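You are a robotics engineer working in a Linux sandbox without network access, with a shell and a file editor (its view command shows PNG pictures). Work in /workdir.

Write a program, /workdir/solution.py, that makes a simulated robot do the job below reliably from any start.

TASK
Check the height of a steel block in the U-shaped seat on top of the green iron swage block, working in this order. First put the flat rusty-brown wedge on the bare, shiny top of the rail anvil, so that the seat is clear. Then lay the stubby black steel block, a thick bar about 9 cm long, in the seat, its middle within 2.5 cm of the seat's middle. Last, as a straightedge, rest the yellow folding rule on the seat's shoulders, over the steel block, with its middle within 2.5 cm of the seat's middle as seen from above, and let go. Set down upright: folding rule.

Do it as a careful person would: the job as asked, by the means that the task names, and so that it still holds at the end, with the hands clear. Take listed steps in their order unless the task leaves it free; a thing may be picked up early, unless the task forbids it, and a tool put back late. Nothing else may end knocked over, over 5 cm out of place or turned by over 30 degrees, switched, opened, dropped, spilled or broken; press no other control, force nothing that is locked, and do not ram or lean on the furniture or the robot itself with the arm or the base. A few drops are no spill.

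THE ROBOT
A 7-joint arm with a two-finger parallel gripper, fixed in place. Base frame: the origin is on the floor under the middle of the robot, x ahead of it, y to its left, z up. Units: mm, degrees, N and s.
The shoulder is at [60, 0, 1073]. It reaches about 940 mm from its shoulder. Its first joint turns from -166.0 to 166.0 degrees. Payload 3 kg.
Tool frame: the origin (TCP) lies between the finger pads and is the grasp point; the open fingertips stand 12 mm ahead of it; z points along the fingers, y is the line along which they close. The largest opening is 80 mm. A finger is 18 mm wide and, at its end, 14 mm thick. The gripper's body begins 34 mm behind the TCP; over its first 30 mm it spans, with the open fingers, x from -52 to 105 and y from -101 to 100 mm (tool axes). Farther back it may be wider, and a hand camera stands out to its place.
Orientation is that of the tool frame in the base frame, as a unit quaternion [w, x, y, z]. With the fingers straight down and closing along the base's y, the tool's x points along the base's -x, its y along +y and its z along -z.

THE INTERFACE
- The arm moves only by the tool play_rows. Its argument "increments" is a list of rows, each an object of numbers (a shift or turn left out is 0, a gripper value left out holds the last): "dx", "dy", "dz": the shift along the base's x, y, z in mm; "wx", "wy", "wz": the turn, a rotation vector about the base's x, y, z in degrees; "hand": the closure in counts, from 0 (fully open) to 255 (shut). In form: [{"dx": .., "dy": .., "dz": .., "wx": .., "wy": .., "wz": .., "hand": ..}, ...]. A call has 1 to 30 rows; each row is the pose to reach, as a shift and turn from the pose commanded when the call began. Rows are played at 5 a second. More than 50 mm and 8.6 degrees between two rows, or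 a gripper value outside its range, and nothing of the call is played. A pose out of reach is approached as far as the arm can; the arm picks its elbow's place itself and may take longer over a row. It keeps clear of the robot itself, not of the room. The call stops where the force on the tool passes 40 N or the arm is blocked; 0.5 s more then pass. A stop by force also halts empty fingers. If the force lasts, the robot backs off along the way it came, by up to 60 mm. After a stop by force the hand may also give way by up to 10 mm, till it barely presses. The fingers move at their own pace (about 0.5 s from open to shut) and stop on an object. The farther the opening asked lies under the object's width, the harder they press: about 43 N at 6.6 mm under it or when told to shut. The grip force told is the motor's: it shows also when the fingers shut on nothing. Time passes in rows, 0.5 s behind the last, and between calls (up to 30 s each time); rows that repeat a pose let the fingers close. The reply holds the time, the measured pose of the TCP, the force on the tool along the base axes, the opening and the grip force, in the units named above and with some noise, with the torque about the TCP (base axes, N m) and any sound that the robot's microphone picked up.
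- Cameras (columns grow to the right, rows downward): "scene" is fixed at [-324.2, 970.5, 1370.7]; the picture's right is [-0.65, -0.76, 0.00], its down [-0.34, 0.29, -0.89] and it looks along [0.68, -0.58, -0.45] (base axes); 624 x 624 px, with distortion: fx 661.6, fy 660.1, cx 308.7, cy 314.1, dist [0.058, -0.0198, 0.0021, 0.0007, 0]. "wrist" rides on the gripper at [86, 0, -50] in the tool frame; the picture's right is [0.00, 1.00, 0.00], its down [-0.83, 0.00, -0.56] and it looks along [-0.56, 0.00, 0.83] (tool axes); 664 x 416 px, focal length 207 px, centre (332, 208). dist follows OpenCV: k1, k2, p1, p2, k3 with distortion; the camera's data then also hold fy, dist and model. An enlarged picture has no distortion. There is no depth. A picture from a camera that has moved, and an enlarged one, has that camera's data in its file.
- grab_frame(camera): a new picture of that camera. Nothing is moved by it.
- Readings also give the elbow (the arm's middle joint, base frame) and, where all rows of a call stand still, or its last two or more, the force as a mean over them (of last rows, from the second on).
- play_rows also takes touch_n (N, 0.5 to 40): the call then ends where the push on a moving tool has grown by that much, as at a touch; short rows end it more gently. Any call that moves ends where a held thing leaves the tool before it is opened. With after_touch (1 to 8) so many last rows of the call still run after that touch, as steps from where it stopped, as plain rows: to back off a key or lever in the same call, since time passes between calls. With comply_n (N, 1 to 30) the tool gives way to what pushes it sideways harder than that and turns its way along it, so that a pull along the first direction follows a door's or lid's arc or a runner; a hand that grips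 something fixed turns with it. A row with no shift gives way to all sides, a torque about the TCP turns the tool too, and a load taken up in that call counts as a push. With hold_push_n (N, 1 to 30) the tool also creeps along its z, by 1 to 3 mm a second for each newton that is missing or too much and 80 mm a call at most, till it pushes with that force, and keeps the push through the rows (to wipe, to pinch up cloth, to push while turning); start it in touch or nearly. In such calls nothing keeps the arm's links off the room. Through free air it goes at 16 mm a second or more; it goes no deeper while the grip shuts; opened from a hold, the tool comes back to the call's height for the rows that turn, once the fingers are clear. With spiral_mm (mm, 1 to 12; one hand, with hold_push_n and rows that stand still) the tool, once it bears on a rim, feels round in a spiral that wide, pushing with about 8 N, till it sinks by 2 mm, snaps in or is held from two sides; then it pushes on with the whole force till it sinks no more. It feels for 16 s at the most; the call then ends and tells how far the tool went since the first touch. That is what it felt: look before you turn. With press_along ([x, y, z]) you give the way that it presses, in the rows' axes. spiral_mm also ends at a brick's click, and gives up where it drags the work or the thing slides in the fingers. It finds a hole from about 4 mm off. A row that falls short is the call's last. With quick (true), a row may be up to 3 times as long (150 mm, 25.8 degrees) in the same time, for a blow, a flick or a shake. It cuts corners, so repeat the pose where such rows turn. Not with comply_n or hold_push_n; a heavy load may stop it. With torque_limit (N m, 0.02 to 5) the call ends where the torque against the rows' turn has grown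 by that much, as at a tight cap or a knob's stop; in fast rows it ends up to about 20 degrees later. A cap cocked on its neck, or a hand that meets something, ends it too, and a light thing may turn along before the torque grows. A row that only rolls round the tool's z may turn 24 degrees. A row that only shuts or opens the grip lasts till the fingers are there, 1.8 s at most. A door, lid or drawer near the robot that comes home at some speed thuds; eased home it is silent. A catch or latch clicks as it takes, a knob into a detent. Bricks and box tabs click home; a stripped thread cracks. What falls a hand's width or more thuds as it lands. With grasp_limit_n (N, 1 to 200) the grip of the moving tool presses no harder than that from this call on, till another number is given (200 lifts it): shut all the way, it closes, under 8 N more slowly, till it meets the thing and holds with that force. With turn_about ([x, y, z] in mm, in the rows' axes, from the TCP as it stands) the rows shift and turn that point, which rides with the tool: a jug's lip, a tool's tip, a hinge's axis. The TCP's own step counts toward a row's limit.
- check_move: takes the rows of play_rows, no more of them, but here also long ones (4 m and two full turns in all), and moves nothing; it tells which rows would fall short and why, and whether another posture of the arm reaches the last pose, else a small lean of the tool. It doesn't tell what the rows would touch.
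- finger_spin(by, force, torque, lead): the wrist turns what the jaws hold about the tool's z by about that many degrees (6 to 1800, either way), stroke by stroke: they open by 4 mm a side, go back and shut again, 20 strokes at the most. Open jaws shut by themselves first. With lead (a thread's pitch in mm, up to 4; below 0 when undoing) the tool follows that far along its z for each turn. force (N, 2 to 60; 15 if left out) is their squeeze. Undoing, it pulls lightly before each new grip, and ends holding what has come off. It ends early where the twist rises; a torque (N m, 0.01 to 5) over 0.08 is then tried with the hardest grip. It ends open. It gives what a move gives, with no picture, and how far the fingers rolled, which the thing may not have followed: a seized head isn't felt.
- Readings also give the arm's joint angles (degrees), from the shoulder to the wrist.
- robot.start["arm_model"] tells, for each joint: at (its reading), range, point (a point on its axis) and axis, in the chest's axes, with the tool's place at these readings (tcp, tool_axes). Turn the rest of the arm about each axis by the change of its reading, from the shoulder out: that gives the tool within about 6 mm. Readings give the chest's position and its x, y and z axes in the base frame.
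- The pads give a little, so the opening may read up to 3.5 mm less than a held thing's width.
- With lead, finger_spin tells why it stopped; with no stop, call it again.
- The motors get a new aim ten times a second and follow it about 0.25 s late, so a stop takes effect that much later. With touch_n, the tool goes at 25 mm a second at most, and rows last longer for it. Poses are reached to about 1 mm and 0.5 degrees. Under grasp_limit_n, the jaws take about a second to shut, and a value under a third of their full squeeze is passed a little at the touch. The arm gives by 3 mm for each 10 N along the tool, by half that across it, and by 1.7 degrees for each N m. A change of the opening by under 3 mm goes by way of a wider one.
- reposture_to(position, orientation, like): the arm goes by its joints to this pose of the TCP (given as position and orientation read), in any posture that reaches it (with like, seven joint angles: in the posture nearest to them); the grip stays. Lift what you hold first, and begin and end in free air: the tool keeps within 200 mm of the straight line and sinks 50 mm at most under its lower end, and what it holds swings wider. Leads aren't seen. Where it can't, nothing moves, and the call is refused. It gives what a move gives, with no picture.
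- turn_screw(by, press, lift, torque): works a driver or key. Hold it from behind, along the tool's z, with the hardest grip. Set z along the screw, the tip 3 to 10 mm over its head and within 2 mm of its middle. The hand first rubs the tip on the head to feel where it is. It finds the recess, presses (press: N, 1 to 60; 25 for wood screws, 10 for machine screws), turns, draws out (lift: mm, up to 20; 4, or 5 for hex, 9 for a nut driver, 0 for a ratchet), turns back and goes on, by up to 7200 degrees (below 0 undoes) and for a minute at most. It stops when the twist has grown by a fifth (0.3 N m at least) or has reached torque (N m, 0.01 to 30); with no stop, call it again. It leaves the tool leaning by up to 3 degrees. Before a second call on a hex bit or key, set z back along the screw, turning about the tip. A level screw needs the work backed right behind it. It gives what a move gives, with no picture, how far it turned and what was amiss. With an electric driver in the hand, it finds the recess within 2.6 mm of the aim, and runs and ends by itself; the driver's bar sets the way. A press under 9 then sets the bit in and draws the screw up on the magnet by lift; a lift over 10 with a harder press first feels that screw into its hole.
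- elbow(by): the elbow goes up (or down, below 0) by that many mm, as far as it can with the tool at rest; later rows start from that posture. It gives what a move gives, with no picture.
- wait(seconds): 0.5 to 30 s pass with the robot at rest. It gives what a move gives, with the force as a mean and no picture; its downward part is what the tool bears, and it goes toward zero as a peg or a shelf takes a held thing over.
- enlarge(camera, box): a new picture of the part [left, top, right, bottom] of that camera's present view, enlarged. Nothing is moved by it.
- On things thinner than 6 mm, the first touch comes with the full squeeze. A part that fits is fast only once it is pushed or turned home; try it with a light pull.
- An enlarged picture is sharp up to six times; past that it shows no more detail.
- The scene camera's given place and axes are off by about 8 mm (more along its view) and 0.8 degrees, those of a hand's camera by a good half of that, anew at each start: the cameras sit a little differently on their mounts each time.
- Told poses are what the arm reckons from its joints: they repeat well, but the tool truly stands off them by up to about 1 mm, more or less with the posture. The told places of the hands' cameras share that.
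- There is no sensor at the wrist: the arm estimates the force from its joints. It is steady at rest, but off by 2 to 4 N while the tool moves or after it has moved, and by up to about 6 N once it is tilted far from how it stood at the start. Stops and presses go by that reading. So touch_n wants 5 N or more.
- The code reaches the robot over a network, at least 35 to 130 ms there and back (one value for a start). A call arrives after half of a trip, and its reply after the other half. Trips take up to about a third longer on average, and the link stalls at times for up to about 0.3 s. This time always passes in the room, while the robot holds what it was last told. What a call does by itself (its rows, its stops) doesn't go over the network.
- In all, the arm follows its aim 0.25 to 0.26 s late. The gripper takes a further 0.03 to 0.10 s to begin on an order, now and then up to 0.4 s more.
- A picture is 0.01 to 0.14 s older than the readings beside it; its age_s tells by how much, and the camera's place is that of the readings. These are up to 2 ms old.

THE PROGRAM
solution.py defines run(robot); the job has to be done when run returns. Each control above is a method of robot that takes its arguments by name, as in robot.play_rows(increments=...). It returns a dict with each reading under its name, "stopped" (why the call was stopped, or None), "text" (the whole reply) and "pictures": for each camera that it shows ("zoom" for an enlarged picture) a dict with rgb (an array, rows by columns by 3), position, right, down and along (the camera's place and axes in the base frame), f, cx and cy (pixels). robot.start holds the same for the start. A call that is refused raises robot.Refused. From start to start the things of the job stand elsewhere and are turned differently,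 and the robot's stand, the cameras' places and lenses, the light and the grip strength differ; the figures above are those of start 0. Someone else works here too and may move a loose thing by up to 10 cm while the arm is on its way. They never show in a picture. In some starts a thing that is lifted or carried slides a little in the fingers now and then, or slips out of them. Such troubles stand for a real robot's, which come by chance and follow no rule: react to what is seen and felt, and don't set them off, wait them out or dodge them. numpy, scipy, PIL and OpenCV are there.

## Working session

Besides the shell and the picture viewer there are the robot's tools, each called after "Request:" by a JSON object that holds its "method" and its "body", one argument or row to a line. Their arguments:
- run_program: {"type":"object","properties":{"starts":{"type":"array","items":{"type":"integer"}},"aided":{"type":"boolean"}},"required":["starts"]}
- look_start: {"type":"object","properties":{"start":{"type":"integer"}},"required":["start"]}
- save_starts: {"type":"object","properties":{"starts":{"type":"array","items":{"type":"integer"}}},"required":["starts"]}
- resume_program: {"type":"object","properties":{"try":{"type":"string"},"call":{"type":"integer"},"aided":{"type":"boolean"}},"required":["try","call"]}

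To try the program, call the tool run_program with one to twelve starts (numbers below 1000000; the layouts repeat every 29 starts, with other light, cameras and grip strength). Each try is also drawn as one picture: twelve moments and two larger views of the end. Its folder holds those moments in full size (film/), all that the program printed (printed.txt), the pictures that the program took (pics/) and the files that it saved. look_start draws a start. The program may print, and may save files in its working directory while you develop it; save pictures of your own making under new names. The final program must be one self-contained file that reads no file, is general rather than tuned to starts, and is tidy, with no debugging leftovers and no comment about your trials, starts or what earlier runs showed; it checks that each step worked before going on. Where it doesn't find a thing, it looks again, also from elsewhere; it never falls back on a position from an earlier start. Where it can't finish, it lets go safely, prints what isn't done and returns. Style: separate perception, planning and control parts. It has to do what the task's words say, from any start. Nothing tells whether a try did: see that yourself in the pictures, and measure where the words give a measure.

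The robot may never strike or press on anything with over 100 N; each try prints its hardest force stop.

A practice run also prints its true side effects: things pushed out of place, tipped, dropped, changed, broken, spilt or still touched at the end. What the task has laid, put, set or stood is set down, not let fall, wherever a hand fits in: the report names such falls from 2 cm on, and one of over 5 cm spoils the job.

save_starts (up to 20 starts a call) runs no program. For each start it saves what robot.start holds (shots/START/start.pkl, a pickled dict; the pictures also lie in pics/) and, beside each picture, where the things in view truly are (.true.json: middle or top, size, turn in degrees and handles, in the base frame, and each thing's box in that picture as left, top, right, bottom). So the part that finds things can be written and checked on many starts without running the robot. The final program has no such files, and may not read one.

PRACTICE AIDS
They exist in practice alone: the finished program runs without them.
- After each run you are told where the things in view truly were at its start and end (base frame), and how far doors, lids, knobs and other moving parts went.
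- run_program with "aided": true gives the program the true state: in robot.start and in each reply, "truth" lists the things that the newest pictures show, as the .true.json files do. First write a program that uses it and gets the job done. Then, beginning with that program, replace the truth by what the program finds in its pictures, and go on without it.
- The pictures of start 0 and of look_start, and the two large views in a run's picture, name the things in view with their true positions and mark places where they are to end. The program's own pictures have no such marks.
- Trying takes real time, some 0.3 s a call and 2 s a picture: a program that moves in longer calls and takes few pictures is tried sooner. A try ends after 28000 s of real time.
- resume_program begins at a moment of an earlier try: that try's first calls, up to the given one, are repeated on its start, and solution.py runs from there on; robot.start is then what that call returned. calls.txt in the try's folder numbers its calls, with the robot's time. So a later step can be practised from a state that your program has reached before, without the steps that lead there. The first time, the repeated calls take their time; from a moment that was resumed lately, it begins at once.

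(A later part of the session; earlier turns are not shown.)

View /workdir/runs/002_start1/film.png

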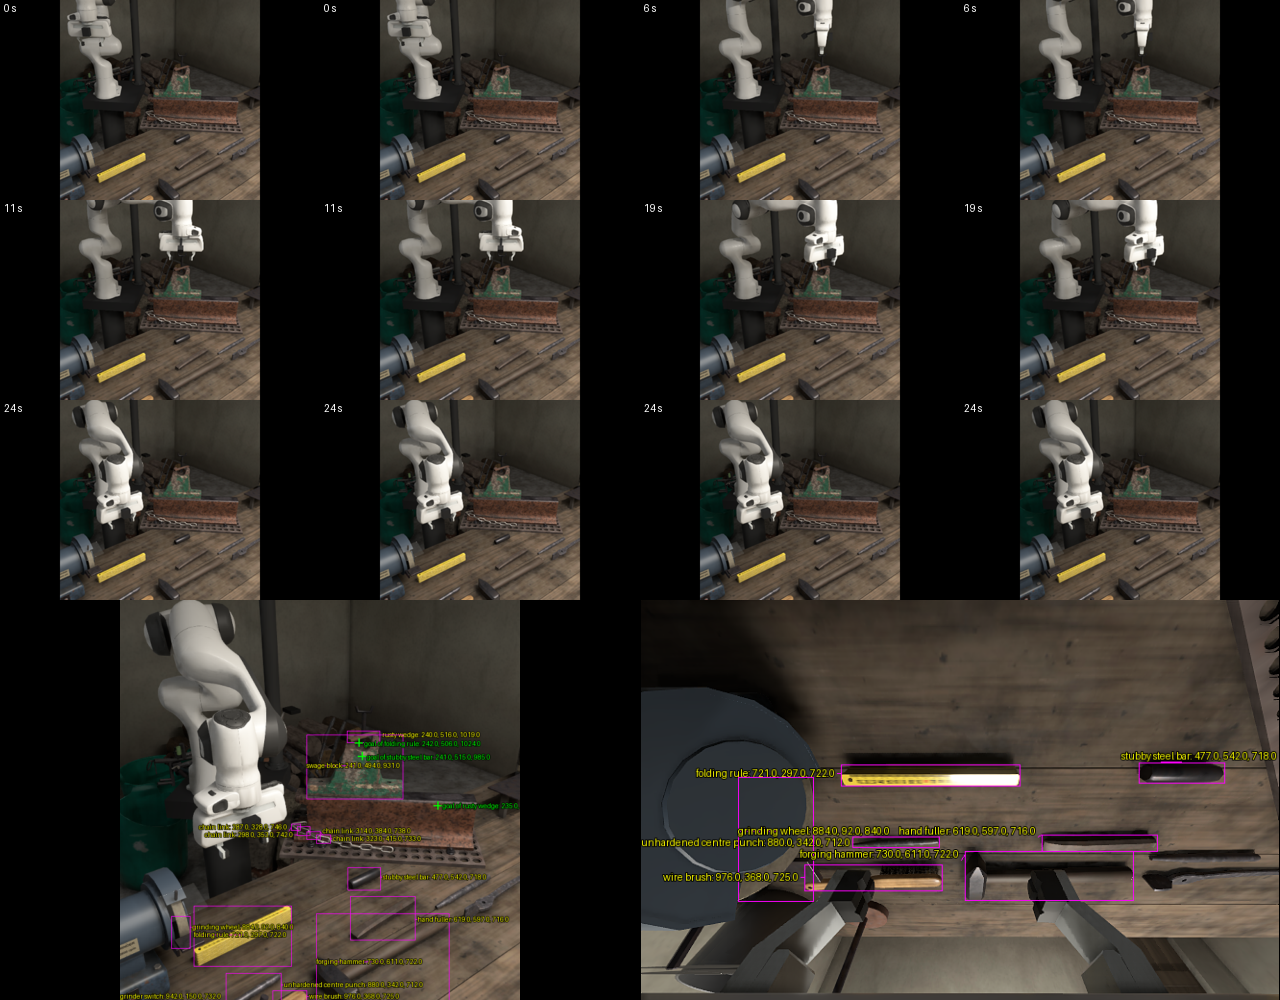

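```bash
cd /workdir; cat > dev/aided.py <<'E'
import numpy as np, pickle, time
from scipy.spatial.transform import Rotation
UP=np.array([0,0,1.])
def unit(v):
    v=np.asarray(v,float); return v/np.linalg.norm(v,axis=-1,keepdims=True)
def heading(d): return np.array([np.cos(np.radians(d)),np.sin(np.radians(d)),0])
def turn(axis,deg): return Rotation.from_rotvec(np.radians(deg)*np.asarray(axis,float)).as_matrix()
def down(x):
    return np.column_stack([x,np.cross(-UP,x),-UP])

class Kinematics:
    def __init__(self,start):
        model=start['arm_model']
        origin=np.array(start['chest position']); axes=np.array(start['chest axes'])
        self.rest=np.array(model['at']); self.limits=np.array(model['range'])
        self.points=origin+np.array(model['point'])@axes
        self.axes=unit(np.array(model['axis'])@axes)
        self.tcp=origin+np.array(model['tcp'])@axes
        self.tool=Rotation.from_matrix((np.array(model['tool_axes'])@axes).T).as_matrix()
    def chain(self,q):
        q=np.atleast_2d(q); n=len(q)
        rot=np.tile(np.eye(3),(n,1,1)); shift=np.zeros((n,3)); points=[];axes=[]
        for j in range(7):
            points.append(rot@self.points[j]+shift); axes.append(rot@self.axes[j])
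            rot=rot@Rotation.from_rotvec(np.radians(q[:,j]-self.rest[j])[:,None]*self.axes[j]).as_matrix()
            shift=points[-1]-rot@self.points[j]
        return np.stack(points,1),np.stack(axes,1),rot@self.tcp+shift,rot@self.tool
    def solve(self,q,pos,rot,hold=False,steps=25):
        q=np.array(np.atleast_2d(q),float)
        for _ in range(steps):
            p,a,tcp,tool=self.chain(q)
            err=np.hstack([(pos-tcp)/300,Rotation.from_matrix(rot@tool.transpose(0,2,1)).as_rotvec()])
            J=np.concatenate([np.cross(a,tcp[:,None]-p)/300,a],2).transpose(0,2,1)
            if hold: J[:,:,2]=0
            dq=(J.transpose(0,2,1)@np.linalg.solve(J@J.transpose(0,2,1)+1e-3*np.eye(6),err[...,None]))[...,0]
            dq*=np.minimum(1,0.4/(np.abs(dq).max(1,keepdims=True)+1e-9))
            q+=np.degrees(dq); q[:,3]=np.maximum(q[:,3],38)
        ok=(np.abs(err).max(1)<0.004)
        q[:,6]=(q[:,6]-self.limits[6].mean()+180)%360-180+self.limits[6].mean()
        return q,ok
    def room(self,q): return np.minimum(q-self.limits[:,0],self.limits[:,1]-q).min(1)
    def spheres(self,q):
        p,a,tcp,tool=self.chain(q)
        out=[];rad=[]
        def add(c,r): out.append(c); rad.append(r)
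        for side in (-45,0,45): add(p[:,3]+side*a[:,3],62)
        for back,side,r in ((330,0,60),(270,0,60),(220,0,58),(180,45,48),(140,75,36),(100,85,34),(55,88,38),(0,82,52),(0,30,55),(0,-10,52)):
            add(p[:,5]-back*a[:,4]+side*a[:,5],r)
        for back in (235,200,165,135): add(tcp-back*tool[:,:,2],50)
        for c,r in [((0,y,-70),36) for y in (-70,-35,0,35,70)]+[((86,0,-60),28)]:
            add(tcp+tool@np.array(c,float),r)
        return np.stack(out,1),np.array(rad)
    def clearance(self,q,boxes):
        c,r=self.spheres(q); best=np.full(len(c),1e3)
        for centre,rot,half in boxes:
            d=np.maximum(np.abs((c-centre)@rot)-half,0)
            best=np.minimum(best,(np.linalg.norm(d,axis=2)-r).min(1))
        return best
    def postures(self,poses,boxes):
        sw=np.array([-60,-45,-30,-15,0,15,30,45,60.]); n=len(poses)
        pos=np.repeat([p for p,_ in poses],len(sw),0); rot=np.repeat([r for _,r in poses],len(sw),0)
        az=np.degrees(np.arctan2(pos[:,1],pos[:,0]-self.points[0,0]))
        yaw=np.degrees(np.arctan2(-rot[:,1,0],-rot[:,0,0]))
        s=np.tile(sw,n); z=np.zeros_like(s)
        q=np.column_stack([az-s*.6,z+30,s,z+80,z,z+70,az-yaw])
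        q,ok=self.solve(q,pos,rot,hold=True)
        cl=self.clearance(q,boxes)
        cost=np.abs(s)/60+np.maximum(0,60-cl)/15+np.maximum(0,50-q[:,3])/10+np.where(ok&(self.room(q)>6)&(cl>3),0,np.inf)
        k=cost.reshape(n,-1).argmin(1)+np.arange(n)*len(sw)
        return q[k],cost[k],cl[k]

class Arm:
    def __init__(s,r):
        s.r=r; s.kin=Kinematics(r.start); s.take(r.start); s.boxes=[]
    def take(s,o):
        s.o=o; s.p=np.array(o['position']); q=o['orientation']; s.R=Rotation.from_quat([*q[1:],q[0]]).as_matrix(); s.q=np.array(o['joint angles'])
    def go(s,p,R=None,step=40,hand=None,tag='',**k):
        R=s.R if R is None else R
        d=np.array(p,float)-s.p; w=Rotation.from_matrix(R@s.R.T).as_rotvec(degrees=True)
        n=max(1,int(np.ceil(max(np.linalg.norm(d)/step,np.linalg.norm(w)/8))))
        parts=int(np.ceil(n/29))
        for j in range(parts):
            m=int(np.ceil(n/parts))
            rows=[dict(zip(('dx','dy','dz','wx','wy','wz'),map(float,np.r_[d,w]*(i+1)/m/parts))) for i in range(m)]
            if hand is not None:
                for r in rows: r['hand']=hand
            o=s.r.play_rows(increments=rows+rows[-1:],**k); s.take(o)
            if o['stopped']: break
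        s.say(tag)
        return o
    def say(s,tag):
        o=s.o
        print(tag,o['time_s'],o['position'],o['stopped'],'F',o['force'],'M',o['moment'],'w',o['grip_width'],o['grip_force'],'q',s.q.round().astype(int),'cl',s.kin.clearance(s.q,s.boxes).round(),[ (k,v) for k,v in o.items() if 'sound' in k or 'heard' in k])
    def grip(s,hand,**k):
        s.take(s.r.play_rows(increments=[{'hand':hand}]*3,**k)); s.say('grip')
    def repost(s,p,R,q):
        x=Rotation.from_matrix(R).as_quat()
        s.take(s.r.reposture_to(position=[float(v) for v in p],orientation=[float(v) for v in (x[3],*x[:3])],like=[float(v) for v in q])); s.say('repost'+str(q.round()))
def counts(w): return int(round(255*(1-w/80)))
def run(robot):
    a=Arm(robot); kin=a.kin; T={}
    def upd(o):
        t=o['truth']; t=t['things'] if isinstance(t,dict) else t
        T.update({x['name']:x for x in t})
    def look(name):
        T.pop(name,None)
        upd(robot.grab_frame(camera='wrist'))
        if name not in T: upd(robot.grab_frame(camera='scene'))
        t=T[name]; print('   LOOK',name,t['centre'],t['yaw'],t['tilt'],t['foot_top_z'],'in tool',(a.R.T@(np.array(t['centre'])-a.p)).round())
        return np.array(t['centre']),heading(t['yaw'])
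    upd(robot.start)
    seat=np.array(T['swage groove']['top']); face=np.array(T['anvil face']['top']); ax=heading(T['swage groove']['yaw']); ac=np.cross(UP,ax)
    F=np.column_stack([ax,ac,UP])
    a.boxes=boxes=[(seat+F@[-5,0,-55],F,np.array([50,27,85])),(seat+F@[-21,0,-125],F,np.array([134,27,18])),(seat+F@[75,0,-205],F,np.array([250,45,65]))]
    SAFE=1120
    def travel(pose,q):
        p,R=pose
        hi=np.r_[p[:2],SAFE]
        # pull in if out of reach
        qq=q[None]; 
        for f in np.linspace(0,1,8)[1:]:
            qq,ok=kin.solve(qq,p+(hi-p)*f,R,steps=6)
        if a.p[2]<SAFE-5: a.go(np.r_[a.p[:2],SAFE],tag='up')
        a.repost(hi,R,qq[0])
    def choose(cands,name):
        q,cost,cl=kin.postures([c[0] for c in cands],boxes)
        tot=cost+[c[1] for c in cands]; k=tot.argmin()
        print('CHOOSE',name,cands[k][2],q[k].round(),tot[k],cl[k])
        return cands[k],q[k]
    def grasps(c,d,offs,dz,leans,rolls):
        out=[]
        for sg in (1,-1):
            for off,oc in offs:
                for le in leans:
                    for ro in rolls:
                        R0=down(sg*d); R=turn(sg*d,ro)@R0@turn([0,1,0],le)
                        out.append(((c-sg*d*off+UP*(dz+9*abs(np.sin(np.radians(le)))+20*abs(np.sin(np.radians(ro)))),R),oc+abs(le)/15+abs(ro)/6,(sg,off,le,ro)))
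        return out
    def pick(name,offs,dz,leans,rolls,opening):
        for attempt in range(4):
            c,d=look(name)
            (pose,_,g),q=choose(grasps(c,d,offs,dz,leans,rolls),name)
            travel(pose,q)
            a.go(pose[0]+UP*60,pose[1],hand=counts(opening),tag='pre')
            c2,d2=look(name)
            if np.linalg.norm(c2-c)>3: print('MOVED'); continue
            a.go(pose[0],pose[1],step=10,tag='at',touch_n=8)
            a.grip(255)
            look(name)
            a.go(a.p+UP*40,step=8,tag='lift'); look(name)
            if a.o['grip_width']>5: return g,pose[0][2]-c[2]
            a.grip(0)
    def place(name,c,dirs,g,dz,opening):
        cands=[]
        for d,shift in dirs:
            cands.append(((c+d*(shift-g[1])+UP*dz,down(d)@turn([0,1,0],g[2])),0,(d,)))
        (pose,_,_),q=choose(cands,name)
        a.go(np.r_[a.p[:2],SAFE],tag='up',step=25); look(name)
        travel(pose,q); look(name)
        a.go(pose[0]+UP*25,pose[1],tag='pre',step=25); look(name)
        a.go(pose[0]-UP*8,pose[1],step=2,touch_n=6,tag='touch'); print('   dz',a.p[2]-pose[0][2]); look(name)
        a.grip(counts(opening)); look(name)
        a.go(a.p+UP*70,step=15,tag='leave'); look(name)
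    g,dz=pick('rusty wedge',[(0,0)],7,[0],[0],36)
    place('rusty wedge',face+UP*4,[(ax,0),(-ax,0)],g,dz,36)
    g,dz=pick('stubby steel bar',[(35,0)],3,[-15,-8,0,8,15],[-10,0,10],50)
    place('stubby steel bar',seat+UP*13,[(ac,-7),(-ac,-7)],g,dz,40)
    g,dz=pick('folding rule',[(0,0),(25,.6),(-25,.6),(50,1.5),(-50,1.5)],5,[-24,-16,-8,0,8,16,24],[-8,-4,0,4,8],45)
    place('folding rule',seat+UP*47,[(ax,0),(-ax,0)],g,dz,40)
E
cp dev/aided.py solution.py
```

```text
(no output)
```

Request:
{"method": "run_program", "body": {
  "starts": [3],
  "aided": true
}}

```text
start 3: the program ran to its end; ended at 103 s after 65 calls; force stops 0; side effects: none; picture: runs/003_start3/film.png
truly, at the start (base frame, mm): rusty wedge middle [410.0, -346.0, 1019.0], turned 45.0 degrees; anvil face top [629.0, -341.0, 845.0], turned 2.0 degrees; stubby steel bar middle [436.0, -583.0, 718.0], turned 45.0 degrees; swage groove top [409.0, -347.0, 985.0], turned 2.0 degrees; folding rule middle [191.0, -827.0, 722.0], turned 45.0 degrees; swage block middle [388.0, -347.0, 931.0], turned 2.0 degrees
truly, at the end (base frame, mm): rusty wedge middle [629.0, -341.0, 849.0], turned 2.0 degrees; anvil face top [629.0, -341.0, 845.0], turned 2.0 degrees; stubby steel bar middle [409.0, -339.0, 997.0], turned -88.0 degrees; swage groove top [409.0, -347.0, 985.0], turned 2.0 degrees; folding rule middle [410.0, -347.0, 1032.0], turned -178.0 degrees; swage block middle [388.0, -347.0, 930.0], turned 2.0 degrees; chain link middle [232.0, -384.0, 752.0], turned to 2.0 degrees (shut 0.0, open 80.0); chain link middle [309.0, -429.0, 733.0], turned to 1.7 degrees (shut 0.0, open 80.0); chain link middle [278.0, -420.0, 738.0], turned to -1.0 degrees (shut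 0.0, open 80.0); chain link middle [342.0, -431.0, 728.0], turned to 2.5 degrees (shut 0.0, open 80.0); chain link middle [374.0, -436.0, 725.0], turned to -5.0 degrees (shut 0.0, open 80.0); chain link middle [247.0, -404.0, 742.0], turned to 5.3 degrees (shut 0.0, open 80.0); chain link middle [403.0, -439.0, 724.0], turned to 2.0 degrees (shut 0.0, open 80.0); chain link middle [432.0, -441.0, 724.0], turned to -0.8 degrees (shut 0.0, open 80.0); chain link middle [222.0, -393.0, 746.0], turned to -6.9 degrees (shut 0.0, open 80.0); chain link middle [461.0, -442.0, 724.0], turned to -3.7 degrees (shut 0.0, open 80.0)
truly, parts that move: chain link turns from 0 (shut) to 80 (open) degrees: -5 at the start, -5 to -5 on the way, -5 at the end; chain link turns from 0 (shut) to 80 (open) degrees: 2 at the start, 2 to 2 on the way, 2 at the end; chain link turns from 0 (shut) to 80 (open) degrees: 2.5 at the start, 2.5 to 2.5 on the way, 2.5 at the end; chain link turns from 0 (shut) to 80 (open) degrees: -0.8 at the start, -0.8 to -0.8 on the way, -0.8 at the end; chain link turns from 0 (shut) to 80 (open) degrees: 1.7 at the start, 1.7 to 1.7 on the way, 1.7 at the end; chain link turns from 0 (shut) to 80 (open) degrees: 2 at the start, 2 to 2 on the way, 2 at the end; chain link turns from 0 (shut) to 80 (open) degrees: -1 at the start, -1 to -1 on the way, -1 at the end; chain link turns from 0 (shut) to 80 (open) degrees: -3.7 at the start, -3.7 to -3.7 on the way, -3.7 at the end
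0.09, 0.28, 0.16] w 45.3 0.0 q [-75  67  -3  58 -23  42  76] cl [138.] []
   LOOK folding rule [191.0, -827.0, 722.0] 45.0 0 [705.0, 739.0] in tool [ 4. -5. 74.]
at 82.1 [208.9, -809.1, 732.6] None F [0.3, 0.5, 0.2] M [0.06, 0.11, 0.07] w 45.3 0.1 q [-76  76  -2  50 -25  40  77] cl [120.] []
grip 83.5 [208.6, -809.1, 732.7] None F [-0.8, 1.5, -0.4] M [-0.06, 0.05, 0.11] w 16.7 38.8 q [-76  76  -3  51 -25  40  77] cl [120.] []
   LOOK folding rule [191.0, -828.0, 723.0] 45.0 5 [705.0, 740.0] in tool [-20.   0.  19.]
lift 85.5 [208.2, -808.8, 771.7] None F [-0.5, 1.2, -4.0] M [-0.11, 0.03, 0.05] w 16.7 39.4 q [-76  70  -3  56 -25  40  77] cl [133.] []
   LOOK folding rule [191.0, -828.0, 762.0] 45.0 5 [744.0, 780.0] in tool [-20.   1.  19.]
CHOOSE folding rule (array([-0.99939083, -0.0348995 , -0.        ]),) [-51. -16.   0. 145.  30.  40. -75.] 0.3330705801635607 55.00394129754659
up 89.2 [208.3, -808.7, 1120.6] None F [1.0, 1.7, -2.5] M [-0.25, 0.12, 0.02] w 16.7 38.8 q [-75  50  -1  41 -18  74  63] cl [205.] []
   LOOK folding rule [191.0, -828.0, 1111.0] 45.0 4 [1093.0, 1129.0] in tool [-20.   1.  19.]
repost[-53. -21.   0. 139.  25.  51. -68.] 93.5 [383.9, -347.6, 1119.3] None F [0.4, -1.1, -1.1] M [0.07, 0.29, 0.09] w 16.7 38.9 q [-49 -22  -3 139  24  50 -67] cl [117.] []
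   LOOK folding rule [410.0, -346.0, 1110.0] -178.0 0 [1092.0, 1127.0] in tool [-20.   1.  19.]
pre 95.1 [384.4, -347.8, 1067.6] None F [-3.0, -2.4, -3.8] M [0.16, -0.25, 0.21] w 16.7 39.2 q [-47 -18  -4 143  27  44 -71] cl [75.] []
   LOOK folding rule [411.0, -346.0, 1058.0] -178.0 1 [1040.0, 1075.0] in tool [-20.   1.  20.]
touch 99.1 [384.0, -349.2, 1042.4] stopped in row 16: the force on the tool changed by as much as was asked; the commanded pose now lies on the row's line, as far along as the tool got F [-2.0, -0.1, -0.6] M [-0.08, -0.12, 0.2] w 16.7 39.0 q [-46 -16  -5 145  29  39 -74] cl [56.] []
   dz 0.34424073743548433
   LOOK folding rule [410.0, -347.0, 1033.0] -178.0 0 [1015.0, 1050.0] in tool [-20.   1.  19.]
grip 100.6 [384.1, -348.1, 1042.7] None F [-0.9, -1.0, -2.2] M [-0.04, -0.01, 0.17] w 39.7 0.0 q [-46 -16  -5 145  28  40 -73] cl [56.] []
   LOOK folding rule [410.0, -347.0, 1032.0] -178.0 2 [1012.0, 1053.0] in tool [-19.   0.  20.]
leave 102.5 [383.7, -348.2, 1112.0] None F [-0.6, -1.0, -1.6] M [-0.09, 0.02, 0.14] w 39.7 0.1 q [-47 -21  -5 140  23  49 -68] cl [109.] []
   LOOK folding rule [410.0, -347.0, 1032.0] -178.0 2 [1012.0, 1053.0] in tool [ 9.  0. 84.]
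```

```bash
cd /workdir; head -42 runs/003_start3/printed.txt | cut -c1-220
```

```text
   LOOK rusty wedge [410.0, -346.0, 1019.0] 45.0 2 [1014.0, 1024.0] in tool [ -46. -124.  191.]
CHOOSE rusty wedge (1, 0, 0, 0) [-45.  -6.   0. 133.   0.  53.  90.] 1.000000000000015 44.99999999999977
repost[-45. -11.   0. 124.   0.  67.  90.] 3.8 [410.2, -345.7, 1119.9] None F [0.7, 0.2, -0.4] M [-0.04, 0.23, 0.07] w 80.0 0.1 q [-45 -11   0 124   0  68  90] cl [139.] []
pre 4.8 [410.2, -346.0, 1086.0] None F [-0.8, 0.2, 0.0] M [-0.01, -0.06, -0.04] w 36.0 0.0 q [-45 -10   0 128   0  62  90] cl [105.] []
   LOOK rusty wedge [410.0, -346.0, 1019.0] 45.0 2 [1014.0, 1024.0] in tool [-0. -0. 67.]
at 8.2 [409.9, -346.5, 1027.9] stopped in row 8: the force on the tool changed by as much as was asked; the commanded pose now lies on the row's line, as far along as the tool got F [-1.4, 0.1, -1.4] M [0.06, 0.03, 0.0] 
grip 9.6 [409.9, -346.5, 1028.0] None F [-0.9, -0.6, -1.3] M [0.1, 0.05, 0.06] w 16.1 39.3 q [-45  -6   0 133   0  54  90] cl [47.] []
   LOOK rusty wedge [409.0, -346.0, 1019.0] 45.0 1 [1014.0, 1024.0] in tool [-0. -1.  9.]
lift 11.6 [410.2, -346.1, 1068.4] None F [-0.7, 0.3, -2.2] M [-0.03, -0.01, -0.07] w 16.1 39.0 q [-45  -9   0 129   0  60  90] cl [87.] []
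   LOOK rusty wedge [410.0, -346.0, 1059.0] 45.0 1 [1054.0, 1065.0] in tool [-0. -0.  9.]
CHOOSE rusty wedge (array([0.99939083, 0.0348995 , 0.        ]),) [ -57.   40.   30.  100.  -26.   47. -197.] 1.6333333333333637 42.999999999999545
up 13.1 [409.9, -346.3, 1119.7] None F [-1.9, 1.0, -2.2] M [-0.03, -0.01, -0.12] w 16.1 38.9 q [-44 -11   0 124   0  67  90] cl [139.] []
   LOOK rusty wedge [410.0, -346.0, 1111.0] 45.0 1 [1105.0, 1116.0] in tool [ 0. -0.  9.]
repost[ -61.   23.   38.   85.  -15.   77. -204.] 20.9 [629.4, -341.4, 1119.7] None F [-3.5, 0.0, -2.7] M [0.02, -0.11, 0.03] w 16.1 39.4 q [ -60   23   36   85  -13   76 -205] cl [211.] []
   LOOK rusty wedge [629.0, -341.0, 1111.0] 2.0 2 [1105.0, 1116.0] in tool [-0. -0.  9.]
pre 23.9 [628.3, -340.9, 880.9] None F [-0.6, -0.8, -0.4] M [0.02, 0.02, 0.21] w 16.1 38.6 q [ -58   37   30  100  -24   49 -199] cl [62.] []
   LOOK rusty wedge [628.0, -340.0, 872.0] 2.0 1 [867.0, 877.0] in tool [-0. -1.  9.]
touch 27.6 [629.4, -341.6, 857.9] stopped in row 15: the force on the tool changed by as much as was asked; the commanded pose now lies on the row's line, as far along as the tool got F [0.2, -0.6, -1.1] M [0.13, 0.16, 0
   dz 1.8999999999999773
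   LOOK rusty wedge [629.0, -341.0, 849.0] 2.0 0 [845.0, 853.0] in tool [-0. -1.  9.]
grip 29.2 [629.3, -340.6, 858.0] None F [-0.2, -0.6, -1.7] M [0.07, -0.03, 0.19] w 36.0 0.1 q [ -57   40   29  100  -25   48 -198] cl [45.] []
   LOOK rusty wedge [629.0, -341.0, 849.0] 2.0 0 [845.0, 853.0] in tool [-0.  0.  9.]
leave 31.1 [629.0, -340.5, 928.0] None F [-3.0, -0.9, -1.8] M [-0.02, -0.13, -0.02] w 36.0 0.2 q [ -59   33   32   99  -22   54 -200] cl [98.] []
   LOOK rusty wedge [629.0, -341.0, 849.0] 2.0 0 [845.0, 853.0] in tool [ 0.  0. 79.]
   LOOK stubby steel bar [436.0, -583.0, 718.0] 45.0 0 [705.0, 731.0] in tool [-201.  234.  212.]
CHOOSE stubby steel bar (1, 35, 8, 0) [-95.  71.  45.  79. -47.  52.  94.] 1.2833333333333332 60.238864649588436
up 33.2 [629.7, -340.7, 1119.6] None F [-0.7, 0.0, -0.3] M [0.0, 0.22, 0.08] w 36.0 0.0 q [ -60   23   36   85  -14   77 -205] cl [212.] []
repost[-100.   45.   62.   67.  -31.   88.   90.] 40.9 [411.4, -608.1, 1119.6] None F [-0.7, 0.8, -0.1] M [-0.11, 0.1, 0.14] w 36.0 0.1 q [-99  43  60  68 -28  87  89] cl [221.] []
pre 43.5 [411.4, -607.0, 782.5] None F [-2.8, 0.0, -1.3] M [0.01, -0.07, 0.04] w 50.2 0.1 q [-97  64  46  84 -42  55  94] cl [65.] []
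   LOOK stubby steel bar [436.0, -583.0, 718.0] 45.0 0 [705.0, 731.0] in tool [25.  0. 69.]
at 46.8 [410.8, -607.7, 722.5] None F [-1.8, 0.1, 0.7] M [-0.08, -0.13, -0.02] w 50.2 0.0 q [-93  69  42  80 -43  51  92] cl [57.] []
grip 48.2 [410.7, -607.8, 722.5] None F [-1.6, -0.7, 1.1] M [0.06, -0.14, 0.03] w 24.2 39.0 q [-93  69  42  80 -43  51  92] cl [58.] []
   LOOK stubby steel bar [436.0, -583.0, 718.0] 45.0 0 [705.0, 731.0] in tool [34.  0.  9.]
lift 50.1 [411.1, -607.8, 762.2] None F [0.2, 0.4, -4.0] M [-0.1, 0.25, 0.09] w 24.2 38.9 q [-95  65  44  82 -42  54  93] cl [60.] []
   LOOK stubby steel bar [436.0, -583.0, 758.0] 45.0 0 [744.0, 771.0] in tool [34.  0.  9.]
CHOOSE stubby steel bar (array([ 0.0348995 , -0.99939083, -0.        ]),) [ -40.  -12.    0.  144.   -9.   42. -126.] 2.283644054198778 25.74533918701833
up 54.1 [410.9, -607.8, 1120.4] None F [-2.1, 0.3, -4.1] M [0.09, -0.06, -0.07] w 24.2 39.1 q [-98  43  58  67 -27  88  89] cl [222.] []
   LOOK stubby steel bar [435.0, -583.0, 1116.0] 45.0 0 [1103.0, 1129.0] in tool [34. -1.  9.]
repost[ -39.  -20.    0.  134.   -7.   61. -128.] 60.1 [407.9, -304.8, 1119.7] None F [-3.9, -1.1, -4.7] M [0.18, -0.26, 0.06] w 24.2 38.7 q [ -39  -20    0  134   -7   61 -128] cl [140.] []
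   LOOK stubby steel bar [409.0, -339.0, 1115.0] -88.0 0 [1102.0, 1128.0] in tool [33.  0.  9.]
pre 61.8 [407.0, -305.2, 1027.7] None F [-1.2, 1.1, -5.6] M [0.11, 0.03, 0.07] w 24.2 39.3 q [ -39  -14   -1  142   -9   47 -126] cl [50.] []
   LOOK stubby steel bar [409.0, -339.0, 1023.0] -87.0 1 [1010.0, 1036.0] in tool [33. -1.  9.]
```

View /workdir/runs/003_start3/film.png

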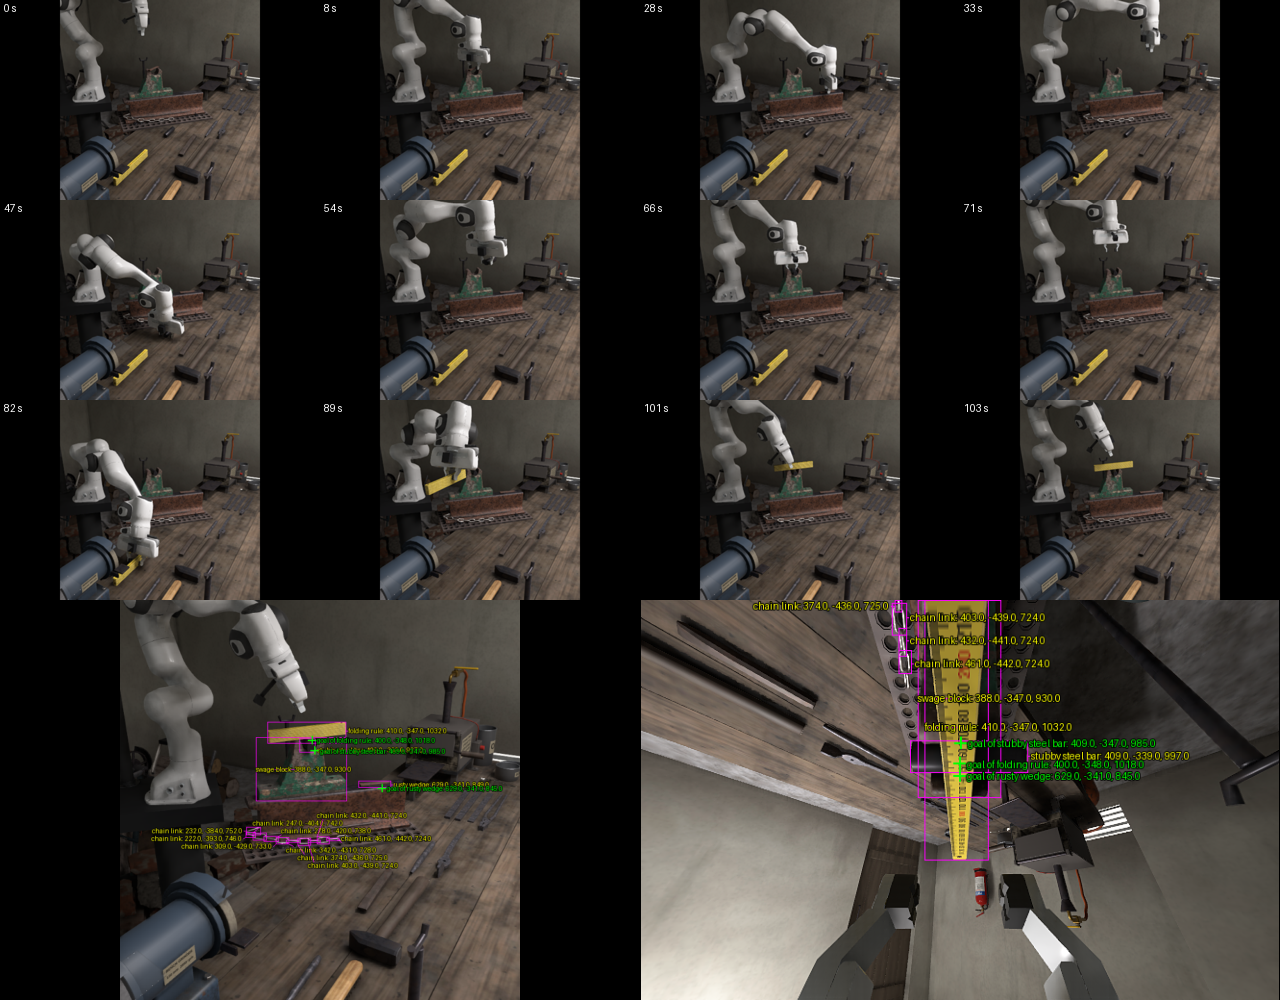

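```bash
cd /workdir; sed -e 's/^UP=np.array/import builtins\ndef print(*a): builtins.print(*a,file=open("log.txt","a"))\nUP=np.array/' dev/aided.py > solution.py; head -6 solution.py
```

```text
import numpy as np, pickle, time
from scipy.spatial.transform import Rotation
import builtins
def print(*a): builtins.print(*a,file=open("log.txt","a"))
UP=np.array([0,0,1.])
def unit(v):
```

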